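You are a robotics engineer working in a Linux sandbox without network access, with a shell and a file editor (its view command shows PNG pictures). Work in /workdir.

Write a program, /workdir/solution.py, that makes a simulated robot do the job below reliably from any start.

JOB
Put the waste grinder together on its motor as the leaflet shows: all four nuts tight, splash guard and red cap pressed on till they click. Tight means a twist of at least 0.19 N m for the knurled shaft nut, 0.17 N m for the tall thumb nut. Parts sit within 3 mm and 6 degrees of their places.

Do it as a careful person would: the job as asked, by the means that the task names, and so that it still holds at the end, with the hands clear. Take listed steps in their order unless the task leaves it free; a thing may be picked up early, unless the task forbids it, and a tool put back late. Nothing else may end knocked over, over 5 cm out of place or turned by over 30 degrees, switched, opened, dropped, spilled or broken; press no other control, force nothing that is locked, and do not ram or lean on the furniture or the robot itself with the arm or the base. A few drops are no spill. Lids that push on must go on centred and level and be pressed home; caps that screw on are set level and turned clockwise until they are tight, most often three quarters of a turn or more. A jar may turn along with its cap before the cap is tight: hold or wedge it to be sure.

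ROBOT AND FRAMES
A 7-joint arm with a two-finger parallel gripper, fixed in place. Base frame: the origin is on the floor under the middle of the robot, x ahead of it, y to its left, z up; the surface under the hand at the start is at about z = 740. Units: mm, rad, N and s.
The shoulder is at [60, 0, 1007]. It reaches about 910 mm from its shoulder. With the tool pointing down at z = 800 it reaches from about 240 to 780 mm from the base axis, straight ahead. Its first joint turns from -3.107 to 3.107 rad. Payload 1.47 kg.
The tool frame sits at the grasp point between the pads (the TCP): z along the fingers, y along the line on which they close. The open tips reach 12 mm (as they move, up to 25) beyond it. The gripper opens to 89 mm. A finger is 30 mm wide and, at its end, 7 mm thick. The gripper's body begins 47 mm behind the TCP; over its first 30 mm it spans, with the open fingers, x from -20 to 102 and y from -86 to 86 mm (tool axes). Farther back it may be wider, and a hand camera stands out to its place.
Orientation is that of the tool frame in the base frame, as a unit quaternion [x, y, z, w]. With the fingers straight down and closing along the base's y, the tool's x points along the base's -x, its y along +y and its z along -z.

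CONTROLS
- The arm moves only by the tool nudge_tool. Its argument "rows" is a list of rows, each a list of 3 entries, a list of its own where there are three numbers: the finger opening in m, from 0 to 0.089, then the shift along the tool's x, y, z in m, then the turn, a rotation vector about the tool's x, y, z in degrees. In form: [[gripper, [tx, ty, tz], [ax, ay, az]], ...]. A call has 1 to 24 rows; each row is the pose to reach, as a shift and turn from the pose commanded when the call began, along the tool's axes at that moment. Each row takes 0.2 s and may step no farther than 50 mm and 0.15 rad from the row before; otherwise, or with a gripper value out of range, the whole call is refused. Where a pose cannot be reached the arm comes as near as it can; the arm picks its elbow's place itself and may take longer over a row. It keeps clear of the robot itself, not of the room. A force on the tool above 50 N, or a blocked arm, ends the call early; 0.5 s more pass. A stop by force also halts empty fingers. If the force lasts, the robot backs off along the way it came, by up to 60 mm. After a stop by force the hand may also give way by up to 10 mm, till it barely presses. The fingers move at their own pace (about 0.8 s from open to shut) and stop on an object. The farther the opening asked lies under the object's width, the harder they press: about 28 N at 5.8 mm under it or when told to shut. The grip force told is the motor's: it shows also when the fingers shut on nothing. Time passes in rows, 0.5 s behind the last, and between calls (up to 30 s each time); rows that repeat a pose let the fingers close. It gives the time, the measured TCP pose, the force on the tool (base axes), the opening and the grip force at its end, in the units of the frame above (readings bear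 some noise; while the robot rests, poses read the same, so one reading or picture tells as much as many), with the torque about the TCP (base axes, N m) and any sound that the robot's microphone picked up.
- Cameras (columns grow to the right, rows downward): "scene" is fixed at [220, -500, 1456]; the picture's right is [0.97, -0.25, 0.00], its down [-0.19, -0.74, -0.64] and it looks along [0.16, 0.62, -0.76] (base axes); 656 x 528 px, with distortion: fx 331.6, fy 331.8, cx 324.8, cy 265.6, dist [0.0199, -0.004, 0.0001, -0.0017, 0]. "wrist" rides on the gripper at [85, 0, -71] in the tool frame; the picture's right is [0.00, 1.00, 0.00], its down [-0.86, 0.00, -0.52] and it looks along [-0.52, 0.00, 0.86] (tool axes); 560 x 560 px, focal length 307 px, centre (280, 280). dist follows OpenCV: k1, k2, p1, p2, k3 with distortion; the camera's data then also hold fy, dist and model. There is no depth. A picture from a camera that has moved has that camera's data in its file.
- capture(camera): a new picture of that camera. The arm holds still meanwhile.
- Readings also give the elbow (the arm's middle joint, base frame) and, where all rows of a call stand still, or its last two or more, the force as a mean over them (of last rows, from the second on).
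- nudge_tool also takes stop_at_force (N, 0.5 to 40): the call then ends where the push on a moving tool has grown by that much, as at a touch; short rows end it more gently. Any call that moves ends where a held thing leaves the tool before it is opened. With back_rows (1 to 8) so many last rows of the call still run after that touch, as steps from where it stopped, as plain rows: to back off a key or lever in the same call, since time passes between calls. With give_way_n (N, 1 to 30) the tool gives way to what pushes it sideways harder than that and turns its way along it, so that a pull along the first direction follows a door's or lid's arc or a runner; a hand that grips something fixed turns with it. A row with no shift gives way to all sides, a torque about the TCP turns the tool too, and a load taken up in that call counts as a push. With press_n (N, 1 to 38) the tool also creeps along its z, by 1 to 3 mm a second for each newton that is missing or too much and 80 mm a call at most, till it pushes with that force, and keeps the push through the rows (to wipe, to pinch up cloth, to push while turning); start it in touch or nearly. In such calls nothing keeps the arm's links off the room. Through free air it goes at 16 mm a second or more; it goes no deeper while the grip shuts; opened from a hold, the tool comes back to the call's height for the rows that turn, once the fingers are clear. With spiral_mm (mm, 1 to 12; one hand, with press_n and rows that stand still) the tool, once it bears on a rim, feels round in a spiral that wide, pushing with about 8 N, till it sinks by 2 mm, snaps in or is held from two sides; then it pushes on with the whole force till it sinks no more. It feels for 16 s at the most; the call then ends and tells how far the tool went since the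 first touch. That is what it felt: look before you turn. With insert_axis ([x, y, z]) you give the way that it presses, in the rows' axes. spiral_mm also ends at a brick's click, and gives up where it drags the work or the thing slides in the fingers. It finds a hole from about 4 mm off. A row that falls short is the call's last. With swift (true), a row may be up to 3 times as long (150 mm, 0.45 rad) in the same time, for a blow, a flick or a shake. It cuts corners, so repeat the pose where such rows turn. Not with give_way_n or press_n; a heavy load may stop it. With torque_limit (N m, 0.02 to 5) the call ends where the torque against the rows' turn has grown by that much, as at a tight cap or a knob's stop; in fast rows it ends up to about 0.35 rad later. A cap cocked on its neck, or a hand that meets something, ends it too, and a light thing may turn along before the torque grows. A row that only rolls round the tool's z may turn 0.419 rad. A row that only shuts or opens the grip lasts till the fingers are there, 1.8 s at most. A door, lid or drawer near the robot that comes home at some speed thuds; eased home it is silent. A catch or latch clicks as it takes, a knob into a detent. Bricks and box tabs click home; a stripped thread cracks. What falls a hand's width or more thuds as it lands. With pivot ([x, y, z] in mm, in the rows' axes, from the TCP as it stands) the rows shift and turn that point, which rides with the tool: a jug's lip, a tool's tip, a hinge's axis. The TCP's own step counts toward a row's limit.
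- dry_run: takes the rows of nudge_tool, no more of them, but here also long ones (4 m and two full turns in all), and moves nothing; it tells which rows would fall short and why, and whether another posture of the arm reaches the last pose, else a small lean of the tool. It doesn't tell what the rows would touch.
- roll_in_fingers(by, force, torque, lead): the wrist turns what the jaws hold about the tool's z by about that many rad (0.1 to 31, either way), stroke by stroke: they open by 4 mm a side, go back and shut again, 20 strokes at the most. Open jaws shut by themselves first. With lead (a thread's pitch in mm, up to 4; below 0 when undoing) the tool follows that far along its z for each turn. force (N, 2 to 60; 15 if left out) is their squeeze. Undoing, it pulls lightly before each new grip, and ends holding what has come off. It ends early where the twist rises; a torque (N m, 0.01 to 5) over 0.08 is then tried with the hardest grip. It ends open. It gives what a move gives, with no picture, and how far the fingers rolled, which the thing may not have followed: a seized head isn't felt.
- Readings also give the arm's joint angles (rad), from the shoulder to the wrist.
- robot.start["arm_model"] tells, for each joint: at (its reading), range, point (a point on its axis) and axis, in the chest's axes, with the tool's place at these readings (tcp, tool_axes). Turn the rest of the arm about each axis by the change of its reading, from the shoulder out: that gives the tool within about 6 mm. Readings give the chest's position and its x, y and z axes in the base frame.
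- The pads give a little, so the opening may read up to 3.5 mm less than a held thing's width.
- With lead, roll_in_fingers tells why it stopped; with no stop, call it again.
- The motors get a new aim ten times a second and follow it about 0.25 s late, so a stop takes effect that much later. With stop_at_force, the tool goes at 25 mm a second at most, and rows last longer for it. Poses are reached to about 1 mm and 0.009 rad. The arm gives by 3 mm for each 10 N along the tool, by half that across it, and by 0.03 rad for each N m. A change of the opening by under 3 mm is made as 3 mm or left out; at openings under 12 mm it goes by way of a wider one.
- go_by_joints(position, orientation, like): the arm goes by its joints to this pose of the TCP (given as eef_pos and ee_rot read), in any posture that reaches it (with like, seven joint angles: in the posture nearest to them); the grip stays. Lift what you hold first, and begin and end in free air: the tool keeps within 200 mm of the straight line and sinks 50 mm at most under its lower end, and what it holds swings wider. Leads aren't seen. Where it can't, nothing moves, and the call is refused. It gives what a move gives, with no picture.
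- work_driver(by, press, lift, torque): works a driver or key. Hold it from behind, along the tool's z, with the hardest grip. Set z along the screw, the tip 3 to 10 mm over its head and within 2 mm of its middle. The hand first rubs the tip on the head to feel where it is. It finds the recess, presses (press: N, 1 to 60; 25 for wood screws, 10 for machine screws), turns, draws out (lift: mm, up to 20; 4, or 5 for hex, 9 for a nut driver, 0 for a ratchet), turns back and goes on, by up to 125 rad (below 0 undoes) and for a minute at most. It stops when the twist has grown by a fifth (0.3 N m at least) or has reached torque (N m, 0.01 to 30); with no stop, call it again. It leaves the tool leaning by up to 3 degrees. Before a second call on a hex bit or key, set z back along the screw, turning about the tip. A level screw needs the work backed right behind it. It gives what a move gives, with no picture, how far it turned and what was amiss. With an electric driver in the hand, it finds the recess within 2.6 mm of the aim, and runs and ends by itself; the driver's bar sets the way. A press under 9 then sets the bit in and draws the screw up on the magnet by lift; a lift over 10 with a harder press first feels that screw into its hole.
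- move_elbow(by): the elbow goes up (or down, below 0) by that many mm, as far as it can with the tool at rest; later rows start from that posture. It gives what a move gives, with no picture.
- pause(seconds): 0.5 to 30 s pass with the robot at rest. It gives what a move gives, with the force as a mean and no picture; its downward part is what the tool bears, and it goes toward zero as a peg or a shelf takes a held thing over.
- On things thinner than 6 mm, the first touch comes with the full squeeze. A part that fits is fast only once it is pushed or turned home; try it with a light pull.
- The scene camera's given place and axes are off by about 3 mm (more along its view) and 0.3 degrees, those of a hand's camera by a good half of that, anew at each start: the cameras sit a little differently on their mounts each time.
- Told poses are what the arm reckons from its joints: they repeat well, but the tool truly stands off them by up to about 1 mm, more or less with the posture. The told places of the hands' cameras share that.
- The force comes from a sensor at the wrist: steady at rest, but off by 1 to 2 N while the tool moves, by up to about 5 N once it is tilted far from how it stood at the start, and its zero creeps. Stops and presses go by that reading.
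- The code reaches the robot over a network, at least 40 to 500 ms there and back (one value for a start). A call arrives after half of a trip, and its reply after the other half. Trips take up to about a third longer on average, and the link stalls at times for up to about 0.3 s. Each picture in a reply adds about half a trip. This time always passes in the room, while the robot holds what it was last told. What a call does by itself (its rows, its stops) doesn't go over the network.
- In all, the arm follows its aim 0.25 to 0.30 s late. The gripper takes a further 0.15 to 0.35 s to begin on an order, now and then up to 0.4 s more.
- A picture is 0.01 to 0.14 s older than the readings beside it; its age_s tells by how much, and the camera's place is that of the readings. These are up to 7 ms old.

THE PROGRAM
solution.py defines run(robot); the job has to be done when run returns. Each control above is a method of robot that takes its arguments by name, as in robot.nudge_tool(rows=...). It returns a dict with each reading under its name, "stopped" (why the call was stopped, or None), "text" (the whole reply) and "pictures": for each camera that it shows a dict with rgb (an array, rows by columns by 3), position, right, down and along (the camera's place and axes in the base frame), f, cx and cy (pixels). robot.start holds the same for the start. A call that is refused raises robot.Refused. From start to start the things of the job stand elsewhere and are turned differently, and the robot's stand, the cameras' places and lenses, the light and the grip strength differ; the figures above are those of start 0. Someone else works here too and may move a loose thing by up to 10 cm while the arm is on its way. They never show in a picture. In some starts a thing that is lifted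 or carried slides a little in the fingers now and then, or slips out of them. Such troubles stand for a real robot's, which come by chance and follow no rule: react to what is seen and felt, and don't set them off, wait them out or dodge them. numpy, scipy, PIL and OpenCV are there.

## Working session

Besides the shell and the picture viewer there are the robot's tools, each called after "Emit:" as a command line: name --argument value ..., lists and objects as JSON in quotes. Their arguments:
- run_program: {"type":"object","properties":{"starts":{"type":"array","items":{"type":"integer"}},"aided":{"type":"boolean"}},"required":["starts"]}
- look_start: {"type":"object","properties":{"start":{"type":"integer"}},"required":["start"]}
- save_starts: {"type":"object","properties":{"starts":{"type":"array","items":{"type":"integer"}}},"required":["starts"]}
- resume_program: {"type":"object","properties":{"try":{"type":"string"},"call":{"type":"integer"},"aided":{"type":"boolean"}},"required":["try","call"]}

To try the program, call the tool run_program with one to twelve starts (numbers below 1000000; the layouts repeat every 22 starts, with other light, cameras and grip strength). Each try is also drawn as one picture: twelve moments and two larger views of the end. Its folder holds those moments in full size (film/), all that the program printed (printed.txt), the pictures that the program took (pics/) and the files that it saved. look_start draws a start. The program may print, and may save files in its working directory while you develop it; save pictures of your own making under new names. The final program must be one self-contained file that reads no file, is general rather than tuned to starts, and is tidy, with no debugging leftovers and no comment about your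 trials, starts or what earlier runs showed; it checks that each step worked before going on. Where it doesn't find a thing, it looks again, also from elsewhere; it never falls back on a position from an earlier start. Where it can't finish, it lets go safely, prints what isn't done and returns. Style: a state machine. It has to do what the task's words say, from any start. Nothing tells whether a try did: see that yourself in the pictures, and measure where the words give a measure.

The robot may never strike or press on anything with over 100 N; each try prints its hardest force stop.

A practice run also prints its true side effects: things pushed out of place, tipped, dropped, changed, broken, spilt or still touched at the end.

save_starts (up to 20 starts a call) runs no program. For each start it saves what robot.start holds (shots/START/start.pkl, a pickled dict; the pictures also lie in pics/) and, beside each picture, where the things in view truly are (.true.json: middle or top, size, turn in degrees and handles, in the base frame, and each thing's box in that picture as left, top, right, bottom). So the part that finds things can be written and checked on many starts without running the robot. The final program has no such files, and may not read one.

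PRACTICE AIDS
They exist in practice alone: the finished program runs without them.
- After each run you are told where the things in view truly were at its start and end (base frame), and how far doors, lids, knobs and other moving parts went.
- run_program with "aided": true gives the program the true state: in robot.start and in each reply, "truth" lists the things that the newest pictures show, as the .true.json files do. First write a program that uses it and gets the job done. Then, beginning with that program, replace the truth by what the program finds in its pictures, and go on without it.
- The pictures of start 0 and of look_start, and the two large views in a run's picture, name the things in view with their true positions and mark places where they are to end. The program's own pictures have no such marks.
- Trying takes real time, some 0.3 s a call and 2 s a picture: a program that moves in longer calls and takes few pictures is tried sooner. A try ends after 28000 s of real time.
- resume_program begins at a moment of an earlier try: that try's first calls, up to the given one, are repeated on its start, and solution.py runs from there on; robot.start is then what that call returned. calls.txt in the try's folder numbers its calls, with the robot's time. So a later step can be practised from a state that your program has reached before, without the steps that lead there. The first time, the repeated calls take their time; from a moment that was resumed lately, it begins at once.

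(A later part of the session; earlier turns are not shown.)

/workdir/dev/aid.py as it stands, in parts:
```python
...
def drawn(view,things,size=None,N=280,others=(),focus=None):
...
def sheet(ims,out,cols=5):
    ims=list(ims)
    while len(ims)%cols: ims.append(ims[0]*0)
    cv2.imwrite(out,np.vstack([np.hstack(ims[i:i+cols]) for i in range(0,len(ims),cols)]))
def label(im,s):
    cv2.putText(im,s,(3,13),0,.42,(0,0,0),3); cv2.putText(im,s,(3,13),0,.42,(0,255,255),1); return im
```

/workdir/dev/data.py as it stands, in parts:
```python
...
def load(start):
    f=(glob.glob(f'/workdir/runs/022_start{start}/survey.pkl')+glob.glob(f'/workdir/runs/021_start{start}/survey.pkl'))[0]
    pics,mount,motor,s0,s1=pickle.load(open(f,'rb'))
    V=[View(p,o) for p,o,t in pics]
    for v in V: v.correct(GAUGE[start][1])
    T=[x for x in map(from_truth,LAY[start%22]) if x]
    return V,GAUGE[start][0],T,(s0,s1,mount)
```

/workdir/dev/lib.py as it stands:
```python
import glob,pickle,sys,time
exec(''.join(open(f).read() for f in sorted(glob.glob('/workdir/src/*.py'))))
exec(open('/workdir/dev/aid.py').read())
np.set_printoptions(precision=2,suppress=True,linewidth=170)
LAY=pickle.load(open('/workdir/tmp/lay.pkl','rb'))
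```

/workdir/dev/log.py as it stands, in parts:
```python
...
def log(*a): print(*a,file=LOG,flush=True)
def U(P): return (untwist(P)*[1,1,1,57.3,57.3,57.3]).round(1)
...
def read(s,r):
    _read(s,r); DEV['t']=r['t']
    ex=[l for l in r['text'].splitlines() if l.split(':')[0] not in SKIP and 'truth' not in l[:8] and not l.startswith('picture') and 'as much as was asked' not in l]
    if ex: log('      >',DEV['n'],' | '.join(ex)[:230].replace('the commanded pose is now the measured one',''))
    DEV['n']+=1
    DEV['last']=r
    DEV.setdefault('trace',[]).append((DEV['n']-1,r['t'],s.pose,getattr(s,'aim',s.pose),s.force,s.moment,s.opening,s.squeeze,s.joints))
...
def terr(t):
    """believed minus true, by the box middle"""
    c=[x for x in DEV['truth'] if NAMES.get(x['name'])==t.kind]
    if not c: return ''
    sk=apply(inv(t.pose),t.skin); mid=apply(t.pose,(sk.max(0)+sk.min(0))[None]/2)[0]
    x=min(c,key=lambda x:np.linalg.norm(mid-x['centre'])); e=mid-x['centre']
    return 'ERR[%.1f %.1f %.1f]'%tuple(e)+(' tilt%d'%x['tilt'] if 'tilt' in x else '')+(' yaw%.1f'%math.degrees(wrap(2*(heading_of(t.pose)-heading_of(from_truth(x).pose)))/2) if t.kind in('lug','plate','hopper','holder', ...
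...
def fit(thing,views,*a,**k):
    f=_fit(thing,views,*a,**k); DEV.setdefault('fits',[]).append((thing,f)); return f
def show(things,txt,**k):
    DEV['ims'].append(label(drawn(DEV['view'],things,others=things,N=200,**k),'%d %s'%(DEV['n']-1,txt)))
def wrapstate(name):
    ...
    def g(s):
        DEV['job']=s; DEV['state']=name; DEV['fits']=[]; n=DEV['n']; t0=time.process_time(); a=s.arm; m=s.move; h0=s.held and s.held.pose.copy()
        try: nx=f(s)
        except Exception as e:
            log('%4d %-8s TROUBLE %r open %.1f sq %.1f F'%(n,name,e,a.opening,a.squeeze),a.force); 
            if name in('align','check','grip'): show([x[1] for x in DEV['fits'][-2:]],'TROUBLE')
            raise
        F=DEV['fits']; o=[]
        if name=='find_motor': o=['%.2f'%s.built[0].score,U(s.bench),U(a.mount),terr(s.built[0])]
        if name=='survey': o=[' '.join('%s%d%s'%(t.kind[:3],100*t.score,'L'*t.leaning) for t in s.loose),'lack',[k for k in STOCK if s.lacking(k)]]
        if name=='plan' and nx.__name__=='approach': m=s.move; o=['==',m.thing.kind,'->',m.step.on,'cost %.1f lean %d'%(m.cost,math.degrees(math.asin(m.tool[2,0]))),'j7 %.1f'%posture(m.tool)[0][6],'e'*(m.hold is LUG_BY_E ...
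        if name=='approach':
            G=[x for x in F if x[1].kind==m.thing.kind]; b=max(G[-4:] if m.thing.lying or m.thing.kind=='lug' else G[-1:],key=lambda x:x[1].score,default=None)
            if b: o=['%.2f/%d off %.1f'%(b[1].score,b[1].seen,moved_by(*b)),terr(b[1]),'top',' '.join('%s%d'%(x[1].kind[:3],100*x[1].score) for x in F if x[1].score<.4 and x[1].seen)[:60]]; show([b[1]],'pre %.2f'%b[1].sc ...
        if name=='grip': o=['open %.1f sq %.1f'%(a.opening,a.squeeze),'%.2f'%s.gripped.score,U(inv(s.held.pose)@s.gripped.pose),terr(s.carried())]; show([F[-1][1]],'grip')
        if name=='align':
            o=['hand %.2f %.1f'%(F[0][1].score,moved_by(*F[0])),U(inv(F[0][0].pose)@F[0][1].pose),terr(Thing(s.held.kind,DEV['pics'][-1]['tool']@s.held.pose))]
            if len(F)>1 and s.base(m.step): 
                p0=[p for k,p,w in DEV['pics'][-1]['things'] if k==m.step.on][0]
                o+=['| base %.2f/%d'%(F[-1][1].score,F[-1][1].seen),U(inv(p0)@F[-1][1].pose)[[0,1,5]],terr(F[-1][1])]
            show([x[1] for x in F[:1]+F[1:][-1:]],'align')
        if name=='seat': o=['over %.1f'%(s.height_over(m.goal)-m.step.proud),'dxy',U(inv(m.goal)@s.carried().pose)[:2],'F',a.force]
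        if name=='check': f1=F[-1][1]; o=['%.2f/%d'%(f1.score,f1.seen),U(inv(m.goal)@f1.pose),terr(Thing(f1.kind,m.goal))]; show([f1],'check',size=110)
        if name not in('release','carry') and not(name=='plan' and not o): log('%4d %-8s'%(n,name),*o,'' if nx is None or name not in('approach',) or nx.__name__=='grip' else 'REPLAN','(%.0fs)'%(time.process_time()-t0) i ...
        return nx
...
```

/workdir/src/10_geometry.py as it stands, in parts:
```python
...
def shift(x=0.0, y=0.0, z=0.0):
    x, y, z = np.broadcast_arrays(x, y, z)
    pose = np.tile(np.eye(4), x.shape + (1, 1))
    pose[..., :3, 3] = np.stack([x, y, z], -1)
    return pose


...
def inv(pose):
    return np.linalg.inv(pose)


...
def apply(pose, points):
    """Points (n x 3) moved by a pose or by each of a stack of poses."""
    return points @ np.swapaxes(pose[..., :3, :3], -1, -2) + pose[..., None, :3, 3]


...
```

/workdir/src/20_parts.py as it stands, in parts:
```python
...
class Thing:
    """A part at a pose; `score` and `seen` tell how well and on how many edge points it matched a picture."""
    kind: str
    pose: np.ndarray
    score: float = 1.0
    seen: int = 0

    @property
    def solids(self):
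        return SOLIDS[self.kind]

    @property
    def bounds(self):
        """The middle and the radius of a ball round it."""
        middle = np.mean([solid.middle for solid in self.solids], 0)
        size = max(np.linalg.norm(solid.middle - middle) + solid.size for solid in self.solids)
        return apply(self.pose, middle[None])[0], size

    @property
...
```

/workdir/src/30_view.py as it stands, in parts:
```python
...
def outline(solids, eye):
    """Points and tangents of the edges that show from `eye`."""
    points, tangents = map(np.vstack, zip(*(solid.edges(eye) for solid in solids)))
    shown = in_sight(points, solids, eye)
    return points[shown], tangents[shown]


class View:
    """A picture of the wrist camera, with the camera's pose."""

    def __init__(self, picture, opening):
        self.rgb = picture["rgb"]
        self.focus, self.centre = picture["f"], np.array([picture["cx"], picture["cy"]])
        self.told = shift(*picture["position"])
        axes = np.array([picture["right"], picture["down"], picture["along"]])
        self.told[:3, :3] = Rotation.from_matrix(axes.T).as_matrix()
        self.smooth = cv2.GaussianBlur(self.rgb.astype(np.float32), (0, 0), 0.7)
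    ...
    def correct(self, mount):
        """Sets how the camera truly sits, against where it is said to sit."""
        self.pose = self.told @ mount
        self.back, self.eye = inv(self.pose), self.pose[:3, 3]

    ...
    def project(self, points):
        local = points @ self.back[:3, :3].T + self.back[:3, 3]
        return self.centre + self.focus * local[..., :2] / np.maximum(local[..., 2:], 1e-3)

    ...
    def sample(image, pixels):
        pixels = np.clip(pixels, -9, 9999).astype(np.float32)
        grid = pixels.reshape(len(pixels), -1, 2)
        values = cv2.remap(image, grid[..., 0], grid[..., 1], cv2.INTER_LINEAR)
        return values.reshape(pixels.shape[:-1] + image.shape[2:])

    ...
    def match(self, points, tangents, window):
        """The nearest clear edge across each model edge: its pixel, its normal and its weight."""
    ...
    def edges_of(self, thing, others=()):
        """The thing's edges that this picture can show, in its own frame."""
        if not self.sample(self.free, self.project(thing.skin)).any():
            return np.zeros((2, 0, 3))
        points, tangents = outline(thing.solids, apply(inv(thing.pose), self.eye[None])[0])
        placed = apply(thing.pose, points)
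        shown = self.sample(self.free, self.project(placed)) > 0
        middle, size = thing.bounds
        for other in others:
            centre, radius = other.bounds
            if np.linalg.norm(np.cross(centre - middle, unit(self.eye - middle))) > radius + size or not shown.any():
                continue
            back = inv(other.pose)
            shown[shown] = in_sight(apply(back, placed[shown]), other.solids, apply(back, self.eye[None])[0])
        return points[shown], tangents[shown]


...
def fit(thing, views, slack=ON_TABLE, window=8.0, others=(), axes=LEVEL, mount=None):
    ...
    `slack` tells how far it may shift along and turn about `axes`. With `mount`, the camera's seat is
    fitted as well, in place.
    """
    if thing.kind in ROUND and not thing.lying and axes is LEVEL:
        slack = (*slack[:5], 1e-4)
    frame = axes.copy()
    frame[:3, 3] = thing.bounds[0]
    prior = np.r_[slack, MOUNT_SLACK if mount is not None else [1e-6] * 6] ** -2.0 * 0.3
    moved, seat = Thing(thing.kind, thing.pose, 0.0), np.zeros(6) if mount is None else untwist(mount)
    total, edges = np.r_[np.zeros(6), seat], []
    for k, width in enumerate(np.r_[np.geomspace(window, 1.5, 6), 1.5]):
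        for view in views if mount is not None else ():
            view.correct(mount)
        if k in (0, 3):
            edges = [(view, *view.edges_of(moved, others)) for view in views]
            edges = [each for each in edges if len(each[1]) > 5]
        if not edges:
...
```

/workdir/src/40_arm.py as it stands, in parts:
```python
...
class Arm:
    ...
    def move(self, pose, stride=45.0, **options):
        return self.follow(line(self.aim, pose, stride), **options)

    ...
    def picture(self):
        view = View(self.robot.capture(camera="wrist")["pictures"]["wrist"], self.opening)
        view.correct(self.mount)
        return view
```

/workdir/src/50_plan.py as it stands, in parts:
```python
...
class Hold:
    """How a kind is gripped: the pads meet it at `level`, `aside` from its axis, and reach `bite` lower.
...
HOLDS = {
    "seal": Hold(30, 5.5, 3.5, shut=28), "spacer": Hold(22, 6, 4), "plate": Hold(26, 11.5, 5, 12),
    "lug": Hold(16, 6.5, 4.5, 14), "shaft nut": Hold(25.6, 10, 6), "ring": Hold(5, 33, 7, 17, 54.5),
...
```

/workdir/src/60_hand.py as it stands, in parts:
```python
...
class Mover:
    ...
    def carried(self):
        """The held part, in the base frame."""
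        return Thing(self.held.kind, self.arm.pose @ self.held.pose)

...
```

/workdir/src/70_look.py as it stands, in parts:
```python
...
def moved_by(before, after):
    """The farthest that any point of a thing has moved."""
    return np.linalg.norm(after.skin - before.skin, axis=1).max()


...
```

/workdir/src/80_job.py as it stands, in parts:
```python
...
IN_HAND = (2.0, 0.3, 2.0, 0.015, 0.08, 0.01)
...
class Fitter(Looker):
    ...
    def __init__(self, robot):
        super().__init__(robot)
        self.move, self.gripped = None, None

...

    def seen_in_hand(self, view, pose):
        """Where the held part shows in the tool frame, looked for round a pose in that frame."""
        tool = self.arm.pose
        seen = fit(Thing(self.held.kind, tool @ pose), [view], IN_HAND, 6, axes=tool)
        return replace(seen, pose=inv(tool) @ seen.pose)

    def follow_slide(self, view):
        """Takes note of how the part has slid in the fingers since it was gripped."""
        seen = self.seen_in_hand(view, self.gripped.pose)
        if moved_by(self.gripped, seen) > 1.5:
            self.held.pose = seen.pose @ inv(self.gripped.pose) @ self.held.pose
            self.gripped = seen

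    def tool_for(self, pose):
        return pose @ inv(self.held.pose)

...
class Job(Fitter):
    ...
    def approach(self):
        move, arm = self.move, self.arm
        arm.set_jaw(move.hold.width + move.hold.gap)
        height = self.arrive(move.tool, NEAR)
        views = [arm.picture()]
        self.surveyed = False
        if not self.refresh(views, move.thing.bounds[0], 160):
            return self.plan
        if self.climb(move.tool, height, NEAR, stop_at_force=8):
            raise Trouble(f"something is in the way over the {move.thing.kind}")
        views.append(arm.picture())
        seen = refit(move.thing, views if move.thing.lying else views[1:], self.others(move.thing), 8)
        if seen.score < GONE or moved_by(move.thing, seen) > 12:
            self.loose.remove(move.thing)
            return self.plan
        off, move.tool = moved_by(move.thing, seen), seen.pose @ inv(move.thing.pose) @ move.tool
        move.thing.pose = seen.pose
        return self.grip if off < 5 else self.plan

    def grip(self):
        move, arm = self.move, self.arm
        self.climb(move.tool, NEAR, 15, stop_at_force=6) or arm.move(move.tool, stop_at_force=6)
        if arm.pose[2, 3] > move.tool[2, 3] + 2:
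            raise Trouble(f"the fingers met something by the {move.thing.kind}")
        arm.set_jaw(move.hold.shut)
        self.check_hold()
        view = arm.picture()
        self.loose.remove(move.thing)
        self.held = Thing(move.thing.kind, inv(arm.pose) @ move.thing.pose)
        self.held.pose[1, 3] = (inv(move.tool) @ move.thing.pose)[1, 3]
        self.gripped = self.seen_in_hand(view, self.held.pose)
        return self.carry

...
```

```bash
cd /workdir; python3 - <<'E'
p='src/50_plan.py'; s=open(p).read()
s=s.replace("Hold(30, 5.5, 3.5, shut=28)","Hold(29, 5.5, 3.5, shut=25.5)")
open(p,'w').write(s)
p='src/20_parts.py'; s=open(p).read()
s=s.replace('''    """A part at a pose; `score` and `seen` tell how well and on how many edge points it matched a picture."""
    kind: str
    pose: np.ndarray
    score: float = 1.0
    seen: int = 0
''','''    """A part at a pose; `score` and `seen` tell how well and on how many edge points it matched a picture.

    With `marks`, edges that were traced in a picture stand for those of its solids.
    """
    kind: str
    pose: np.ndarray
    score: float = 1.0
    seen: int = 0
    marks: tuple = ()
''')
open(p,'w').write(s)
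p='src/30_view.py'; s=open(p).read()
s=s.replace('''        """The thing's edges that this picture can show, in its own frame."""
''','''        """The thing's edges that this picture can show, in its own frame."""
        if thing.marks:
            return thing.marks
''')
s=s.replace('''        return points[shown], tangents[shown]


# ---------------------------------------------------------------- fitting''','''        return points[shown], tangents[shown]

    def traced(self, thing):
        """The thing, marked with its clear edges just where they show in this picture."""
        points, tangents = self.edges_of(thing)
        placed = apply(thing.pose, points)
        pixels, _, weights = self.match(placed, tangents @ thing.pose[:3, :3].T, 3)
        local = np.c_[(pixels - self.centre) / self.focus, np.ones(len(pixels))] * apply(self.back, placed)[:, 2:]
        return replace(thing, marks=(apply(inv(thing.pose) @ self.pose, local)[weights > 0.4], tangents[weights > 0.4]))


# ---------------------------------------------------------------- fitting''')
s=s.replace("moved, seat = Thing(thing.kind, thing.pose, 0.0),","moved, seat = replace(thing, score=0.0, seen=0),")
open(p,'w').write(s)
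p='src/80_job.py'; s=open(p).read()
a=s.index("    def seen_in_hand"); b=s.index("    def tool_for")
s=s[:a]+'''    def follow_slide(self, view):
        """Takes note of how the part has slid in the fingers since it was gripped."""
        part = self.carried()
        seen = fit(part, [view], IN_HAND, 6, axes=self.arm.pose)
        if moved_by(part, seen) > 99:
            self.held.pose = inv(self.arm.pose) @ seen.pose

'''+s[b:]
s=s.replace("self.move, self.gripped = None, None","self.move = None")
s=s.replace('''        view = arm.picture()
        self.loose.remove(move.thing)
        self.held = Thing(move.thing.kind, inv(arm.pose) @ move.thing.pose)
        self.held.pose[1, 3] = (inv(move.tool) @ move.thing.pose)[1, 3]
        self.gripped = self.seen_in_hand(view, self.held.pose)
''','''        self.loose.remove(move.thing)
        pose = inv(arm.pose) @ move.thing.pose
        pose[1, 3] = (inv(move.tool) @ move.thing.pose)[1, 3]
        self.held = replace(arm.picture().traced(Thing(move.thing.kind, arm.pose @ pose)), pose=pose)
''')
open(p,'w').write(s)
p='src/60_hand.py'; s=open(p).read()
s=s.replace("return Thing(self.held.kind, self.arm.pose @ self.held.pose)","return replace(self.held, pose=self.arm.pose @ self.held.pose)")
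open(p,'w').write(s)
p='dev/log.py'; s=open(p).read()
s=s.replace("""'%.2f'%s.gripped.score,U(inv(s.held.pose)@s.gripped.pose),terr(s.carried())]; show([F[-1][1]],'grip')""","""len(s.held.marks[0]),terr(s.carried())]; show([s.carried()],'grip')""")
s=s.replace("U(inv(F[0][0].pose)@F[0][1].pose)","U(shift(*-(inv(a.pose)@F[0][0].pose)[:3,3])@inv(a.pose)@F[0][1].pose@inv(F[0][0].pose)@a.pose@shift(*(inv(a.pose)@F[0][0].pose)[:3,3]))")
open(p,'w').write(s)
E
./build.sh dev/aid.py dev/log.py
```

```text
(no output)
```

Emit:
run_program --starts '[0]' --aided true

```text
start 0: the program ran to its end; ended at 2914 s after 1873 calls; force stops 0; side effects: none; picture: runs/025_start0/film.png
truly, at the start (base frame, mm): shaft seal middle [294.0, 265.0, 744.0], turned -108.0 degrees; shaft spacer middle [276.0, -207.0, 745.0], turned -5.0 degrees; spinning plate middle [449.0, -269.0, 748.0], turned 83.0 degrees; swivel lug middle [370.0, 162.0, 746.0], turned 48.0 degrees; swivel lug middle [423.0, -143.0, 746.0], turned -17.0 degrees; grind ring middle [672.0, -250.0, 760.0], turned 107.0 degrees; grinder hopper middle [560.0, 254.0, 781.0], turned -87.0 degrees; knurled shaft nut middle [632.0, -73.0, 748.0], turned 90.0 degrees; tall thumb nut middle [276.0, 98.0, 750.0], turned -141.0 degrees; tall thumb nut middle [332.0, -300.0, 751.0], turned -174.0 degrees; tall thumb nut middle [363.0, 53.0, 751.0], turned 147.0 degrees; splash guard middle [395.0, 275.0, 748.0], turned 111.0 degrees; inlet cap middle [349.0, -70.0, 749.0], turned 41.0 degrees; grinder motor middle [507.0, 50.0, 814.0], turned -90.0 degrees; nut holder middle [328.0, -175.0, 751.0], turned -90.0 degrees
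truly, at the end (base frame, mm): grind ring middle [492.0, 53.0, 863.0], turned -160.0 degrees; grinder hopper middle [499.0, 53.0, 896.0], turned -88.0 degrees; tall thumb nut middle [466.0, -25.0, 888.0], turned 120.0 degrees; tall thumb nut middle [573.0, 56.0, 888.0], turned -61.0 degrees; tall thumb nut middle [460.0, 129.0, 888.0], turned 129.0 degrees; splash guard middle [491.0, 53.0, 935.0], turned 96.0 degrees; inlet cap middle [354.0, -70.0, 749.0], turned 39.0 degrees; grinder motor middle [505.0, 54.0, 814.0], turned -88.0 degrees; nut holder middle [327.0, -175.0, 751.0], turned -91.0 degrees; inlet elbow middle [455.0, -370.0, 755.0], turned -90.0 degrees; housing seal middle [333.0, -375.0, 743.0], turned -90.0 degrees; resin cartridge middle [573.0, -365.0, 795.0], turned -90.0 degrees
Trouble: the cap does not go onto its seat
Trouble: the cap does not go onto its seat
Trouble: the cap does not go onto its seat
Trouble: the cap does not go onto its seat
Trouble: the cap does not go onto its seat
Trouble: the cap does not go onto its seat
Trouble: the cap does not go onto its seat
Not done: cap
```

```bash
cd /workdir; cut -c1-215 runs/025_start0/log.txt | head -150
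```

```text
   1 find_motor 0.57 [493.3  49.7 740.    0.    0.   -0.2] [ 0.2  0.2 -0.3 -0.3  0.2  0.1] ERR[1.0 -0.4 0.5] tilt0 yaw-0.2  (4s)
  15 survey   hop65 pla66 rin50 gua58 hol64 thu62 thu59 thu57 sea81 cap67 sha63 spa79 lug68 lug64 lack []  (27s)
  33 plan     == seal -> motor cost 5.3 lean 0 j7 0.3   
  33 approach 0.68/89 off 1.4 ERR[2.1 0.3 0.5] tilt0 top   
  38 grip     open 28.1 sq 8.9 50 ERR[0.9 0.6 -0.5] tilt0  
  45 align    hand 0.59 1.4 [-1.  -0.3  0.8  0.4 -0.8  0. ] ERR[1.7 -0.6 -0.5] tilt0 | base 0.57/481 [ 0.1 -0.1  0. ] ERR[1.1 -0.5 0.5] tilt0 yaw-0.2  
  47 seat     over 0.7 dxy [0.1 0.1] F [0.  0.  1.2]  
  50 check    0.90/40 [-0.6  0.  -0.8  0.1 -0.1  0. ] ERR[1.4 -0.3 -0.5] tilt0  
  51 plan     == spacer -> motor cost 5.9 lean -8 j7 -0.6   
  51 approach 0.52/71 off 1.1 ERR[0.6 0.2 0.0] tilt0 top   
  57 grip     open 22.1 sq 27.7 42 ERR[0.6 -0.4 -0.0] tilt0  
  64 align    hand 0.64 1.2 [ 1.  -0.2 -0.5  0.1  0.5 -0. ] ERR[0.5 -1.1 -0.2] tilt0 | base 0.56/537 [ 0.1 -0.   0. ] ERR[1.2 -0.5 0.5] tilt0 yaw-0.2  
  66 seat     over 1.2 dxy [0.7 0.2] F [ 0.2 -0.1  0.6]  
  69 check    0.75/53 [0.2 0.1 0.6 0.6 1.8 0. ] ERR[0.5 -0.4 -1.0] tilt0  
  70 plan     == plate -> motor cost 4.8 lean 0 j7 -0.5   
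  70 approach 0.48/219 off 2.8 ERR[0.4 0.8 0.2] tilt0 yaw1.3 top   
  76 grip     open 25.9 sq 27.7 159 ERR[0.4 -0.0 -0.8] tilt0 yaw1.3  
  83 align    hand 0.72 0.9 [-0.2 -0.2 -0.1 -0.4 -0.5 -0.5] ERR[0.2 -0.8 -0.3] tilt0 yaw0.9 | base 0.60/325 [ 0.   0.3 -0. ] ERR[1.2 -0.2 0.5] tilt0 yaw-0.2  
  85 seat     over 1.0 dxy [-0.2 -0.3] F [ 0.3 -0.2 -2. ]  
  88 check    0.70/211 [ 0.  -0.8  0.1  1.1  0.2 -1.4] ERR[0.5 0.1 -0.8] tilt0 yaw0.8  
  89 plan     == lug -> plate cost 7.0 lean 0 j7 -0.1   
  89 approach 0.62/78 off 1.6 ERR[0.9 -0.5 -0.5] tilt0 yaw0.2 top   
  95 grip     open 16.1 sq 28.1 36 ERR[0.7 -0.8 -0.5] tilt0 yaw0.2  
 102 align    hand 0.74 0.9 [ 0.1  0.2 -0.7  0.4 -0.2 -0.4] ERR[-0.3 0.4 -0.3] tilt0 yaw-0.4 | base 0.58/143 [-0.3  0.2 -1.2] ERR[0.3 -0.2 -0.8] tilt0 yaw-0.4  
      > 105 the tool went since the first touch: [0.4, 0.2, -1.0]
 104 seat     over -2.7 dxy [ 0.8 -1.7] F [-3.3 -1.7  9.4]  
 108 check    0.68/67 [-0.6 -2.  -0.2 -0.4  3.6  0.1] ERR[-1.8 -0.2 0.5] tilt0 yaw0.6  
 109 plan     == lug -> plate cost 7.1 lean 0 j7 -0.3   
 109 approach 0.65/82 off 1.0 ERR[0.4 -0.7 -0.5] tilt0 yaw0.3 top thu18 thu26 REPLAN 
 113 survey   hop65 rin50 gua58 hol64 thu62 thu59 cap67 sha63 lug68 thu52 lack []  (5s)
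 131 plan     == lug -> plate cost 7.1 lean 0 j7 -0.3   
 131 approach 0.67/82 off 1.1 ERR[0.4 -0.5 -0.5] tilt0 yaw1.2 top thu29 REPLAN 
 134 survey   hop65 rin50 gua58 hol64 thu62 thu59 cap67 sha63 lug68 thu58 lack []  (5s)
 153 plan     == lug -> plate cost 7.1 lean 0 j7 -0.3   
 153 approach 0.68/82 off 0.9 ERR[0.5 -0.4 -0.5] tilt0 yaw-0.4 top thu13 thu23 thu14 thu30 thu35 thu31 REPLAN 
 156 survey   hop65 rin50 gua58 hol64 thu62 thu59 cap67 sha63 lug68 thu55 lack []  (5s)
 174 plan     == lug -> plate cost 7.1 lean 0 j7 -0.3   
 174 approach 0.61/82 off 0.6 ERR[-0.1 -0.8 -0.5] tilt0 yaw-1.2 top thu13 thu25 thu29 thu28 thu37 thu29 REPLAN 
 177 survey   hop65 rin50 gua58 hol64 thu62 thu59 cap67 sha63 lug68 thu54 lack []  (5s)
 196 plan     == lug -> plate cost 7.1 lean 0 j7 -0.3   
 196 approach 0.63/82 off 0.9 ERR[0.6 -0.7 -0.5] tilt0 yaw-0.9 top thu24 thu28 REPLAN 
 199 survey   hop65 rin50 gua58 hol64 thu62 thu59 cap67 sha63 lug68 thu57 lack []  (5s)
 218 plan     == lug -> plate cost 7.1 lean 0 j7 -0.3   
 218 approach 0.72/82 off 0.7 ERR[0.2 -0.7 -0.5] tilt0 yaw-0.4 top thu30 thu28 REPLAN 
 221 survey   hop65 rin50 gua58 hol64 thu62 thu59 cap67 sha63 lug68 thu49 lack []  (5s)
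 239 plan     == lug -> plate cost 7.1 lean 0 j7 -0.3   
 239 approach 0.70/82 off 1.0 ERR[0.2 -0.5 -0.5] tilt0 yaw1.6 top thu30 thu29 REPLAN 
 242 survey   hop65 rin50 gua58 hol64 thu62 thu59 cap67 sha63 lug68 thu59 lack []  (5s)
 261 plan     == lug -> plate cost 7.1 lean 0 j7 -0.3   
 261 approach 0.68/82 off 1.0 ERR[0.5 -0.6 -0.5] tilt0 yaw-1.1 top thu13 thu22 thu19 thu27 thu29 thu29 REPLAN 
 264 survey   hop65 rin50 gua58 hol64 thu62 thu59 cap67 sha63 lug68 thu57 lack []  (5s)
 282 plan     == lug -> plate cost 7.1 lean 0 j7 -0.3   
 282 approach 0.66/82 off 0.7 ERR[0.1 -0.7 -0.5] tilt0 yaw-0.1 top thu18 thu29 REPLAN 
 285 survey   hop65 rin50 gua58 hol64 thu62 thu59 cap67 sha63 lug68 thu52 lack []  (5s)
 303 plan     == lug -> plate cost 7.1 lean 0 j7 -0.3   
 303 approach 0.66/82 off 1.0 ERR[0.3 -0.7 -0.5] tilt0 yaw0.5 top thu8 thu24 thu18 thu25 thu24 thu28 REPLAN 
 306 survey   hop65 rin50 gua58 hol64 thu62 thu59 cap67 sha63 lug68 thu60 lack []  (5s)
 325 plan     == lug -> plate cost 7.1 lean 0 j7 -0.3   
 325 approach 0.71/82 off 0.6 ERR[0.2 -0.5 -0.5] tilt0 yaw-0.8 top thu34 thu34 thu20 thu24 thu24 thu35 thu32 thu26 thu31 REPLAN 
 328 survey   hop65 rin50 gua58 hol64 thu62 thu59 cap67 sha63 lug68 thu57L lack []  (5s)
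 346 plan     == thumb nut -> table cost -7.7 lean 2 j7 0.9   (5s)
 346 approach 0.37/123 off 5.1 ERR[4.7 -2.0 6.6] tilt82 top thu37 thu14 thu16 thu14 REPLAN 
 350 survey   hop65 rin50 gua58 hol64 thu62 cap67 sha63 lug68 thu57L thu58 lack []  (5s)
 368 plan     == thumb nut -> table cost -7.7 lean 2 j7 0.9   (5s)
 368 approach 0.61/76 off 12.9 ERR[-1.3 -6.1 0.6] tilt82 top thu31 thu14 thu14 thu15 REPLAN 
 372 survey   hop65 rin50 gua58 hol64 thu62 cap67 sha63 lug68 thu57L thu62 lack []  (5s)
 390 plan     == thumb nut -> table cost -7.7 lean 2 j7 0.9   (5s)
 390 approach 0.72/55 off 12.2 ERR[-1.3 -5.4 0.6] tilt82 top thu38 thu12 thu13 thu12 REPLAN 
 394 survey   hop65 rin50 gua58 hol64 thu62 cap67 sha63 lug68 thu57L thu63 lack []  (5s)
 412 plan     == thumb nut -> table cost -7.7 lean 2 j7 0.9   (5s)
 412 approach 0.41/221 off 4.1 ERR[0.7 -0.1 -0.4] tilt82 top thu37 thu37 thu25 thu28 REPLAN 
 418 survey   hop65 rin50 gua58 hol64 thu62 cap67 sha63 lug68 thu63 thu59 lack []  (5s)
 437 plan     == lug -> plate cost 7.1 lean 0 j7 -0.3   
 437 approach 0.68/82 off 0.6 ERR[0.2 -0.6 -0.5] tilt0 yaw-0.9 top thu35 thu30 REPLAN 
 440 survey   hop65 rin50 gua58 hol64 thu62 cap67 sha63 lug68 thu63 thu57 lack []  (5s)
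 458 plan     == lug -> plate cost 7.1 lean 0 j7 -0.3   
 458 approach 0.68/82 off 0.6 ERR[0.1 -0.6 -0.5] tilt0 yaw-0.1 top thu24 thu26 REPLAN 
 461 survey   hop65 rin50 gua58 hol64 thu62 cap67 sha63 lug68 thu63 thu56 lack []  (5s)
 480 plan     == lug -> plate cost 7.1 lean 0 j7 -0.3   
 480 approach 0.70/82 off 1.1 ERR[0.4 -0.6 -0.5] tilt0 yaw-2.1 top thu28 thu28 REPLAN 
 483 survey   hop65 rin50 gua58 hol64 thu62 cap67 sha63 lug68 thu63 thu52 lack []  (4s)
 502 plan     == lug -> plate cost 7.1 lean 0 j7 -0.3   
 502 approach 0.67/82 off 0.9 ERR[0.5 -0.8 -0.5] tilt0 yaw-1.0 top thu12 thu25 thu18 thu27 thu37 thu30 REPLAN 
 505 survey   hop65 rin50 gua58 hol64 thu62 cap67 sha63 lug68 thu63 thu56L lack []  (4s)
 523 plan     == thumb nut -> table cost -7.8 lean 4 j7 0.9   (5s)
 523 approach 0.69/223 off 15.2 ERR[-0.3 0.7 -2.6] tilt82 top thu33 thu25 REPLAN 
 529 survey   hop65 rin50 gua58 hol64 thu62 cap67 sha63 lug68 thu63 thu61 lack []  (4s)
 548 plan     == lug -> plate cost 7.1 lean 0 j7 -0.3   
 548 approach 0.70/82 off 0.9 ERR[0.3 -0.6 -0.5] tilt0 yaw0.5 top thu29 thu28 REPLAN 
 551 survey   hop65 rin50 gua58 hol64 thu62 cap67 sha63 lug68 thu63 thu59 lack []  (4s)
 569 plan     == lug -> plate cost 7.1 lean 0 j7 -0.3   
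 569 approach 0.69/82 off 0.5 ERR[0.2 -0.4 -0.5] tilt0 yaw-0.7 top thu12 thu18 thu16 thu27 thu26 thu29 REPLAN 
 572 survey   hop65 rin50 gua58 hol64 thu62 cap67 sha63 lug68 thu63 thu52 lack []  (4s)
 590 plan     == lug -> plate cost 7.1 lean 0 j7 -0.3   
 590 approach 0.70/82 off 0.8 ERR[0.2 -0.7 -0.5] tilt0 yaw-1.3 top thu30 thu30 REPLAN 
 593 survey   hop65 rin50 gua58 hol64 thu62 cap67 sha63 lug68 thu63 thu57 lack []  (5s)
 612 plan     == lug -> plate cost 7.1 lean 0 j7 -0.3   
 612 approach 0.69/82 off 1.1 ERR[-0.1 -1.0 -0.5] tilt0 yaw-2.8 top thu25 thu35 thu24 thu22 thu35 thu36 REPLAN 
 615 survey   hop65 rin50 gua58 hol64 thu62 cap67 sha63 lug68 thu63 thu52 lack []  (5s)
 633 plan     == lug -> plate cost 7.1 lean 0 j7 -0.3   
 633 approach 0.65/82 off 0.5 ERR[0.1 -0.6 -0.5] tilt0 yaw-0.9 top thu38 thu33 REPLAN 
 636 survey   hop65 rin50 gua58 hol64 thu62 cap67 sha63 lug68 thu63 thu55 lack []  (4s)
 655 plan     == lug -> plate cost 7.1 lean 0 j7 -0.3   
 655 approach 0.66/82 off 0.9 ERR[0.2 -0.7 -0.5] tilt0 yaw-1.8 top thu11 thu28 thu18 thu28 thu19 thu30 REPLAN 
 658 survey   hop65 rin50 gua58 hol64 thu62 cap67 sha63 lug68 thu63 thu57 lack []  (5s)
 676 plan     == lug -> plate cost 7.1 lean 0 j7 -0.3   
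 676 approach 0.71/82 off 0.7 ERR[0.2 -0.9 -0.5] tilt0 yaw-0.9 top thu16 thu34 REPLAN 
 679 survey   hop65 rin50 gua58 hol64 thu62 cap67 sha63 lug68 thu63 thu50 lack []  (5s)
 697 plan     == lug -> plate cost 7.1 lean 0 j7 -0.3   
 697 approach 0.69/82 off 1.1 ERR[0.6 -0.5 -0.5] tilt0 yaw-1.5 top thu22 thu28 REPLAN 
 700 survey   hop65 rin50 gua58 hol64 thu62 cap67 sha63 lug68 thu63 thu58 lack []  (4s)
 719 plan     == lug -> plate cost 7.1 lean 0 j7 -0.3   
 719 approach 0.64/82 off 1.0 ERR[0.5 -0.8 -0.5] tilt0 yaw-0.7 top thu11 thu24 thu21 thu27 thu25 thu28 REPLAN 
 722 survey   hop65 rin50 gua58 hol64 thu62 cap67 sha63 lug68 thu63 thu60 lack []  (5s)
 740 plan     == lug -> plate cost 7.1 lean 0 j7 -0.3   
 740 approach 0.70/82 off 1.2 ERR[0.4 -0.7 -0.5] tilt0 yaw-2.4 top thu36 thu28 REPLAN 
 743 survey   hop65 rin50 gua58 hol64 thu62 cap67 sha63 lug68 thu63 thu52 lack []  (5s)
 762 plan     == lug -> plate cost 7.1 lean 0 j7 -0.3   
 762 approach 0.63/82 off 1.1 ERR[0.5 -0.8 -0.5] tilt0 yaw-1.6 top thu28 thu32 REPLAN 
 765 survey   hop65 rin50 gua58 hol64 thu62 cap67 sha63 lug68 thu63 thu56 lack []  (4s)
 784 plan     == lug -> plate cost 7.1 lean 0 j7 -0.3   
 784 approach 0.72/82 off 1.1 ERR[0.3 -0.8 -0.5] tilt0 yaw-2.1 top thu37 thu28 REPLAN 
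 787 survey   hop65 rin50 gua58 hol64 thu62 cap67 sha63 lug68 thu63 thu56L lack []  (5s)
 805 plan     == thumb nut -> table cost -7.9 lean 2 j7 0.9   (5s)
 805 approach 0.49/123 off 3.7 ERR[0.1 -1.5 4.1] tilt82 top thu14 thu13 thu14 REPLAN 
 809 survey   hop65 rin50 gua58 hol64 thu62 cap67 sha63 lug68 thu56L thu57 lack []  (4s)
 827 plan     == thumb nut -> table cost -7.9 lean 2 j7 0.9   (5s)
 827 approach 0.62/55 off 6.4 ERR[-0.9 -3.0 0.6] tilt82 top thu14 thu12 thu11 REPLAN 
 831 survey   hop65 rin50 gua58 hol64 thu62 cap67 sha63 lug68 thu56L thu59 lack []  (5s)
 849 plan     == thumb nut -> table cost -7.9 lean 2 j7 0.9   (5s)
 849 approach 0.57/67 off 8.5 ERR[-0.9 -3.0 0.6] tilt82 top thu14 thu14 thu15 REPLAN 
 853 survey   hop65 rin50 gua58 hol64 thu62 cap67 sha63 lug68 thu56L thu65 lack []  (5s)
 871 plan     == thumb nut -> table cost -7.9 lean 2 j7 0.9   (5s)
 871 approach 0.55/76 off 13.3 ERR[-1.1 -5.6 0.6] tilt82 top thu14 thu17 thu13 REPLAN 
 875 survey   hop65 rin50 gua58 hol64 thu62 cap67 sha63 lug68 thu56L thu64 lack []  (4s)
 893 plan     == thumb nut -> table cost -7.9 lean 2 j7 0.9   (5s)
 893 approach 0.71/55 off 11.3 ERR[-0.8 -5.1 0.6] tilt82 top thu13 thu18 thu15 REPLAN 
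 897 survey   hop65 rin50 gua58 hol64 thu62 cap67 sha63 lug68 thu56L thu63 lack []  (4s)
 915 plan     == thumb nut -> table cost -7.9 lean 2 j7 0.9   (5s)
 915 approach 0.64/73 off 12.0 ERR[-1.1 -5.2 0.6] tilt82 top thu13 thu13 thu13 REPLAN 
 919 survey   hop65 rin50 gua58 hol64 thu62 cap67 sha63 lug68 thu56L thu58 lack []  (5s)
 937 plan     == thumb nut -> table cost -7.9 lean 2 j7 0.9   (4s)
 937 approach 0.67/63 off 14.1 ERR[-1.5 -6.0 0.6] tilt82 top thu13 thu12 thu14 REPLAN 
 941 survey   hop65 rin50 gua58 hol64 thu62 cap67 sha63 lug68 thu56L thu55 lack []  (4s)
 959 plan     == thumb nut -> table cost -7.9 lean 2 j7 0.9   (5s)
 959 approach 0.57/196 off 4.1 ERR[-0.2 0.4 2.2] tilt82 top thu30 REPLAN 
 965 plan     == lug -> plate cost 7.1 lean 0 j7 -0.3   
 965 approach 0.67/78 off 1.3 ERR[0.8 -0.0 -0.5] tilt0 yaw-0.4 top   
 972 grip     open 16.1 sq 27.7 42 ERR[0.9 -0.1 -0.5] tilt0 yaw-0.4  
 979 align    hand 0.80 1.5 [-0.1 -1.  -0.5 -0.4  1.4 -0.4] ERR[-1.0 -2.1 0.2] tilt0 yaw-0.5 | base 0.63/131 [-0.2 -0.2 -2.5] ERR[0.5 -0.4 -0.8] tilt0 yaw0.1  
```

```bash
cd /workdir; awk '$1+0>=979 || /^     /' runs/025_start0/log.txt | sed -n '2,$p' | grep -v 'survey\|recover' | sed 's/ tilt0//g' | cut -c1-205 | head -100
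```

```text
 979 align    hand 0.80 1.5 [-0.1 -1.  -0.5 -0.4  1.4 -0.4] ERR[-1.0 -2.1 0.2] yaw-0.5 | base 0.63/131 [-0.2 -0.2 -2.5] ERR[0.5 -0.4 -0.8] yaw0.1  
      > 982 the tool went since the first touch: [-0.9, -1.2, -0.3] | stopped in row 2: it sank and bears again, or is held from two sides; 
 981 seat     over -2.8 dxy [1.5 0.2] F [-0.3  0.2  1. ]  
 985 check    0.74/64 [-0.1  0.2 -0.5 -0.9 -0.  -0.9] ERR[-0.1 -0.8 0.5] yaw-0.9  
 986 plan     == shaft nut -> motor cost 4.7 lean 0 j7 0.7   
 986 approach 0.70/67 off 1.8 ERR[0.4 -1.3 -0.0] top   
 992 grip     open 25.2 sq 27.6 40 ERR[0.4 -1.3 -0.0]  
 999 align    hand 0.76 1.7 [-1.3  0.5  1.   0.2 -0.1 -0. ] ERR[-0.6 0.6 0.4] | base 0.63/381 [-0.2 -0.5 -0. ] ERR[1.0 -0.7 0.4] yaw-0.2  
1001 seat     over 1.7 dxy [-0.3  0.1] F [-0.1 -0.1  0.3]  
      > 1085 stopped in row 20: the torque grew by the amount asked; 
     tighten 0.41 turns 6.28 range -1.4 1.4 Mz [-0.01 -0.01  0.07  0.07  0.09  0.16  0.18  0.14  0.22  0.27  0.28  0.4 ] F [ 0.6 -1.  -0.3]
1002 screw     
1101 check    0.90/50 [-0.6 -0.2 -1.6  0.  -1.2  0. ] ERR[0.2 -0.6 -0.6]  
1102 plan     == ring -> motor cost 5.9 lean 0 j7 -0.0   
1102 approach 0.56/239 off 1.1 ERR[0.1 -1.1 -0.0] top   
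1108 grip     open 4.8 sq 26.7 154 ERR[-0.9 -1.0 -0.0]  
1115 align    hand 0.76 1.4 [ 0.  -0.1  0.3  0.9  0.2 -0. ] ERR[-0.6 -0.3 0.3] tilt1 | base 0.60/337 [ 0.4 -0.  -0.2] ERR[0.4 -0.8 0.4] yaw-0.4  
1117 seat     over 1.5 dxy [-0.2 -0.4] F [ 0.3 -0.6 -2. ]  
1120 check    0.74/166 [-0.9 -1.5 -1.6 -0.9  0.8 -0. ] ERR[-0.4 -0.4 -1.1]  
1121 plan     == hopper -> motor cost 2.3 lean 0 j7 0.2   
1121 approach 0.63/779 off 1.1 ERR[0.7 -1.1 -0.6] yaw-0.0 top   
1127 grip     open 79.9 sq 27.6 548 ERR[0.8 -0.5 -0.6] yaw-0.0  
1134 align    hand 0.73 0.5 [-0.3 -0.1  0.2  0.1 -0.1 -0. ] ERR[0.2 -0.8 -0.3] yaw-0.3 | base 0.62/126 [-0.1 -0.3 -0.5] ERR[0.3 -1.2 0.4] yaw-0.9  
1136 seat     over 0.9 dxy [0.3 0.4] F [ 0.6 -0.6 -2. ]  
1139 check    0.66/755 [-0.1  0.3  0.4 -0.1  0.4 -0.2] ERR[-0.0 -1.0 -1.3] yaw0.1  
1140 plan     == thumb nut -> holder cost 7.6 lean 23 j7 1.9   (6s)
1140 approach 0.62/178 off 12.9 ERR[-0.3 -0.3 -1.8] tilt82 top   
1146 grip     open 24.7 sq 27.8 71 ERR[0.3 -0.7 0.6] tilt82  
1153 align    hand 0.68 2.2 [ 1.6 -0.3 -0.7  0.2 -0.5 -0.2] ERR[0.4 0.1 0.7] tilt1 | base 0.43/219 [-0.9 -0.2  0.7] ERR[-0.0 -0.2 -0.0] yaw0.4  
1155 seat     over -0.1 dxy [0.2 0. ] F [ 0.6 -0.7 -0.2]  
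1158 check    0.68/68 [-1.5  0.  -0.8  0.   1.3  0. ] ERR[0.0 -0.0 0.3]  
1159 plan     == thumb nut -> motor cost 2.3 lean 0 j7 -0.1   
1159 approach 0.42/63 off 0.7 ERR[0.4 0.5 0.3] top   
1165 grip     open 24.7 sq 28.0 31 ERR[-0.6 -0.6 0.3] tilt1  
1172 align    hand 0.71 0.8 [ 0.7  0.4 -0.1 -0.3  0.4  0. ] ERR[0.3 -0.9 0.8] tilt1 | base 0.63/170 [-0.2  0.7  0.8] ERR[0.1 -0.3 0.4] yaw-0.1  
1174 seat     over 0.5 dxy [-0.1  0.3] F [ 0.8 -0.8 -0.2]  
      > 1258 stopped in row 12: the torque grew by the amount asked; 
     tighten 0.28 turns 6.08 range -1.4 1.4 Mz [-0.02  0.03  0.12  0.13  0.14  0.17  0.19  0.21  0.26] F [ 1.3  0.7 -0.5]
1175 screw     
1271 check    0.62/53 [ 1.2  0.6 -2.9 -0.8 -0.4  0. ] ERR[0.4 -0.2 -1.8]  
1272 plan     == thumb nut -> holder cost 7.7 lean 23 j7 -2.1   
1272 approach 0.64/200 off 13.0 ERR[0.4 -0.6 -2.7] tilt82 top   
1278 grip     open 25.2 sq 27.7 64 ERR[-0.4 -0.7 -0.4] tilt82  
1285 align    hand 0.66 2.6 [ 0.7 -1.1 -0.6  0.5 -1.8 -0.5] ERR[-0.5 -1.0 0.8] tilt1 | base 0.46/219 [ 0.2 -0.3  0.9] ERR[0.2 -0.9 -0.0] yaw1.3  
1287 seat     over 0.3 dxy [0.  0.1] F [ 0.4 -1.1  0.7]  
1290 check    0.65/68 [-1.6 -0.6 -0.6 -0.   0.3  0. ] ERR[-0.7 -0.8 0.3]  
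1291 plan     == thumb nut -> motor cost 2.8 lean 0 j7 -0.1   
1291 approach 0.42/63 off 1.4 ERR[0.6 -0.1 0.3] top   
1297 grip     open 24.7 sq 28.4 31 ERR[-0.4 0.0 0.3] tilt1  
1304 align    hand 0.66 1.1 [ 0.1  0.8 -0.3 -0.1  0.9 -0. ] ERR[-0.8 -0.7 0.7] tilt1 | base 0.58/150 [-0.2 -0.7 -0.3] ERR[-0.0 -1.1 0.4] yaw-0.4  
      > 1307 the tool went since the first touch: [-2.7, 1.1, -1.4]
1306 seat     over -0.7 dxy [-1.7 -2.1] F [ 7.  -7.   4.6]  
      > 1391 stopped in row 12: the torque grew by the amount asked; 
     tighten 0.29 turns 6.08 range -1.4 1.4 Mz [-0.02 -0.01  0.1   0.11  0.15  0.13  0.15  0.18  0.27] F [ 0.3 -2.1  0. ]
1308 screw     
1404 check    0.26/62 [ 0.9 -0.6  0.3  0.8 -1.1 -0. ] ERR[6.6 -2.8 -1.8]  
1405 plan     == thumb nut -> holder cost 7.9 lean 0 j7 0.9   
1405 approach 0.54/159 off 7.4 ERR[0.0 0.6 1.4] tilt82 top thu37  
1411 grip     open 24.7 sq 27.8 26 ERR[-0.1 -0.6 1.4] tilt82  
1418 align    hand 0.81 3.3 [-3.1  0.1 -0.1  0.1 -0.8  0.2] ERR[0.3 -0.5 1.0] tilt6 | base 0.63/74 [-0.4 -1.2 -2. ] ERR[0.5 -1.3 -0.0] yaw-0.7  
      > 1421 the tool went since the first touch: [0.7, -0.6, -13.8] | stopped in row 2: it sank and bears again, or is held from two sides; 
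1420 seat     over 0.8 dxy [-0.2  0.5] F [ 0.3 -1.6  1.2]  
1424 check    0.71/53 [ 2.6  0.6 -4.5  0.2  0.7  0. ] ERR[1.9 -0.1 0.3]  
1425 plan     == thumb nut -> motor cost 3.0 lean 0 j7 0.1   
1425 approach 0.45/63 off 1.7 ERR[0.2 0.2 0.3] top   
1431 grip     open 24.7 sq 28.3 29 ERR[0.2 0.1 0.3] tilt1  
1438 align    hand 0.72 1.9 [-0.5  1.3  1.2 -0.9  0.3 -0. ] ERR[-1.2 0.2 -0.0] tilt1 | base 0.37/21 [-0.5 -0.9  0.6] ERR[2.5 -5.8 0.4] yaw-1.8  
      > 1441 the tool went since the first touch: [0.9, 3.3, -10.7] | stopped in row 2: it sank and bears again, or is held from two sides; 
1440 seat     over -0.2 dxy [-3.   3.1] F [ 0.7 -0.8 -0.1]  
      > 1554 stopped in row 5: the torque grew by the amount asked; 
     tighten 0.28 turns 6.07 range -0.5 0.8 Mz [-0.02  0.03  0.11  0.12  0.14  0.19  0.19  0.23  0.22  0.26] F [ 0.2 -1.1 -0.2]
1442 screw     
1568 check    0.84/53 [-2.7  1.  -6.5  2.2  4.5  0. ] ERR[-1.1 -4.1 -1.8]  
1569 plan     == guard -> hopper cost 3.2 lean 0 j7 0.1   
1569 approach 0.35/261 off 0.7 ERR[0.9 -0.3 -0.7] top gua35  
1575 grip     open 28.3 sq 28.2 142 ERR[0.8 -1.0 -0.7]  
1582 align    hand 0.75 0.5 [-0.1 -0.4  0.2  0.2 -0.1  0. ] ERR[-0.0 -1.4 -0.1] | base 0.38/273 [-1.8  2.5  0.9] ERR[1.2 -1.3 -1.3] yaw-1.9  
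      > 1585 the tool went since the first touch: [-2.1, -1.2, -2.6] | stopped in row 2: it sank and bears again, or is held from two sides; 
1584 seat     over 0.4 dxy [0.2 0.4] F [-0.6 -1.1  1.5]  
      > 1601 heard: snap
      > 1602 stopped in row 1: the held thing left the tool; 
     press True Fz [ 3.  5.  7.  9. 11. 14. 16. 18. 22. 22. -0.] z [ 0.  -0.2  0.  -0.1 -0.2 -0.5 -0.6 -1.  -1.2 -2.3 -1.3]
1586 push      
1604 check    0.68/292 [-1.3  0.4 -3.5 -0.4  0.5 -0. ] ERR[1.0 -1.5 -0.1]  
1605 plan     == cap -> hopper cost 4.5 lean 0 j7 1.1   
1605 approach 0.63/48 off 1.3 ERR[0.5 -1.7 0.3] top   
1610 grip     open 22.1 sq 28.3 25 ERR[-0.4 -1.7 -0.7]  
1617 align    hand 0.87 2.4 [ 1.3  0.  -1.8  0.   0.7 -0. ] ERR[-0.4 -2.0 0.2] | base 0.52/286 [0.  1.5 1.5] ERR[0.2 0.3 -1.3] yaw-0.5  
1619 seat     TROUBLE Trouble('the cap does not go onto its seat') open 22.1 sq 28.5 F [ 0.3 -1.1 -0.4]
1646 plan     == cap -> hopper cost 4.9 lean 0 j7 1.1   
1646 approach 0.60/48 off 1.4 ERR[0.8 -1.0 0.3] top   
1651 grip     open 22.1 sq 28.0 24 ERR[-0.0 -2.0 -0.7]  
1658 align    hand 0.88 2.3 [ 1.3 -0.1 -1.7 -0.   0.7 -0. ] ERR[-0.1 -1.9 -0.0] | base 0.50/288 [-0.1 -0.1 -0.3] ERR[0.1 0.2 -1.3] yaw-0.8  
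1660 seat     TROUBLE Trouble('the cap does not go onto its seat') open 22.1 sq 27.5 F [ 0.8 -0.9 -0.5]
1687 plan     == cap -> hopper cost 4.9 lean 0 j7 1.1   
1687 approach 0.60/48 off 0.5 ERR[0.3 -1.0 0.3] top   
1692 grip     open 22.1 sq 27.9 24 ERR[0.1 -1.0 -0.7]  
1699 align    hand 0.85 2.3 [ 1.7 -0.2 -1.4 -0.1  0.9 -0. ] ERR[-0.3 -1.9 0.2] | base 0.51/286 [-0.   0.2  0.2] ERR[0.1 0.4 -1.3] yaw-0.6  
1701 seat     TROUBLE Trouble('the cap does not go onto its seat') open 22.1 sq 27.5 F [ 0.5 -1.  -0.7]
1728 plan     == cap -> hopper cost 5.0 lean 0 j7 1.1   
```

```bash
cd /workdir
cat > dev/rec.py <<'E'
def rec(run):
    P,T=pickle.load(open(glob.glob(f'/workdir/runs/{run}*/rec.pkl')[0],'rb')); return {p['n']:p for p in P},{x[0]:x for x in T}
def view_of(p):
    v=View(p['pic'],p['opening']); v.correct(p['mount']); return v
def things_of(p): return [Thing(k,P) for k,P,w in p['things']]
E
echo "exec(open('/workdir/dev/rec.py').read())" >> dev/lib.py
cat > tmp/t20.py <<'E'
exec(open('/workdir/dev/lib.py').read())
P,T=rec('025'); ims=[]
for n in [k for k in P if P[k]['state']=='approach' and k in range(109,135)]+[k for k in P if P[k]['state']=='approach' and k in range(346,352)]+[k for k in P if P[k]['state']=='approach' and k in range(1405,1411)]:
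    p=P[n]; v=view_of(p); W=things_of(p)
    ims.append(label(drawn(v,[t for t in W if t.kind=='thumb nut'],size='all',N=400,others=W),str(n)))
    for t in W:
        if t.kind=='thumb nut' and v.sample(v.free,v.project(t.skin)).mean()>.5:
            f=fit(t,[v],window=5,others=[o for o in W if o is not t]); print(n,t.pose[:3,3],f.score,f.seen,moved_by(t,f)); ims.append(label(drawn(v,[t,f],N=400),'%.2f'%f.score))
sheet(ims[:12],'tmp/a.png',4)
E
python3 tmp/t20.py; tail -2 runs/025_start0/log.txt; grep -c capture runs/025_start0/calls.txt
```

```text
112 [374.22  76.76 746.93] 0.6723210118676125 116 1.6646820906224626
112 [252.94 112.16 746.93] 0.5274892689664181 80 1.863306015630684
112 [ 330.2  -325.07  746.93] 0.6949727373854864 52 7.882242557383867
133 [374.22  76.76 746.93] 0.6408651984131104 114 2.302531376231146
133 [252.94 112.16 746.93] 0.5231516780942727 78 2.063872095475646
133 [ 329.07 -324.78  746.93] 0.6849462009710412 47 7.897327460071773
349 [374.22  76.76 746.93] 0.5855542569578112 64 3.0394197964288394
349 [252.94 112.16 746.93] 0.6890168932534149 55 8.547071922759068
349 [ 333.71 -324.99  758.83] 0.37321692836329456 123 5.068672206823316
1408 [251.98 111.7  746.93] 0.5739121636403008 79 2.2570000180678877
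1410 [251.98 111.7  746.93] 0.4136958229007481 64 1.2462480745078333
1866 give_up   
END calls 1874 t 2913.9 cpu 360
566
```

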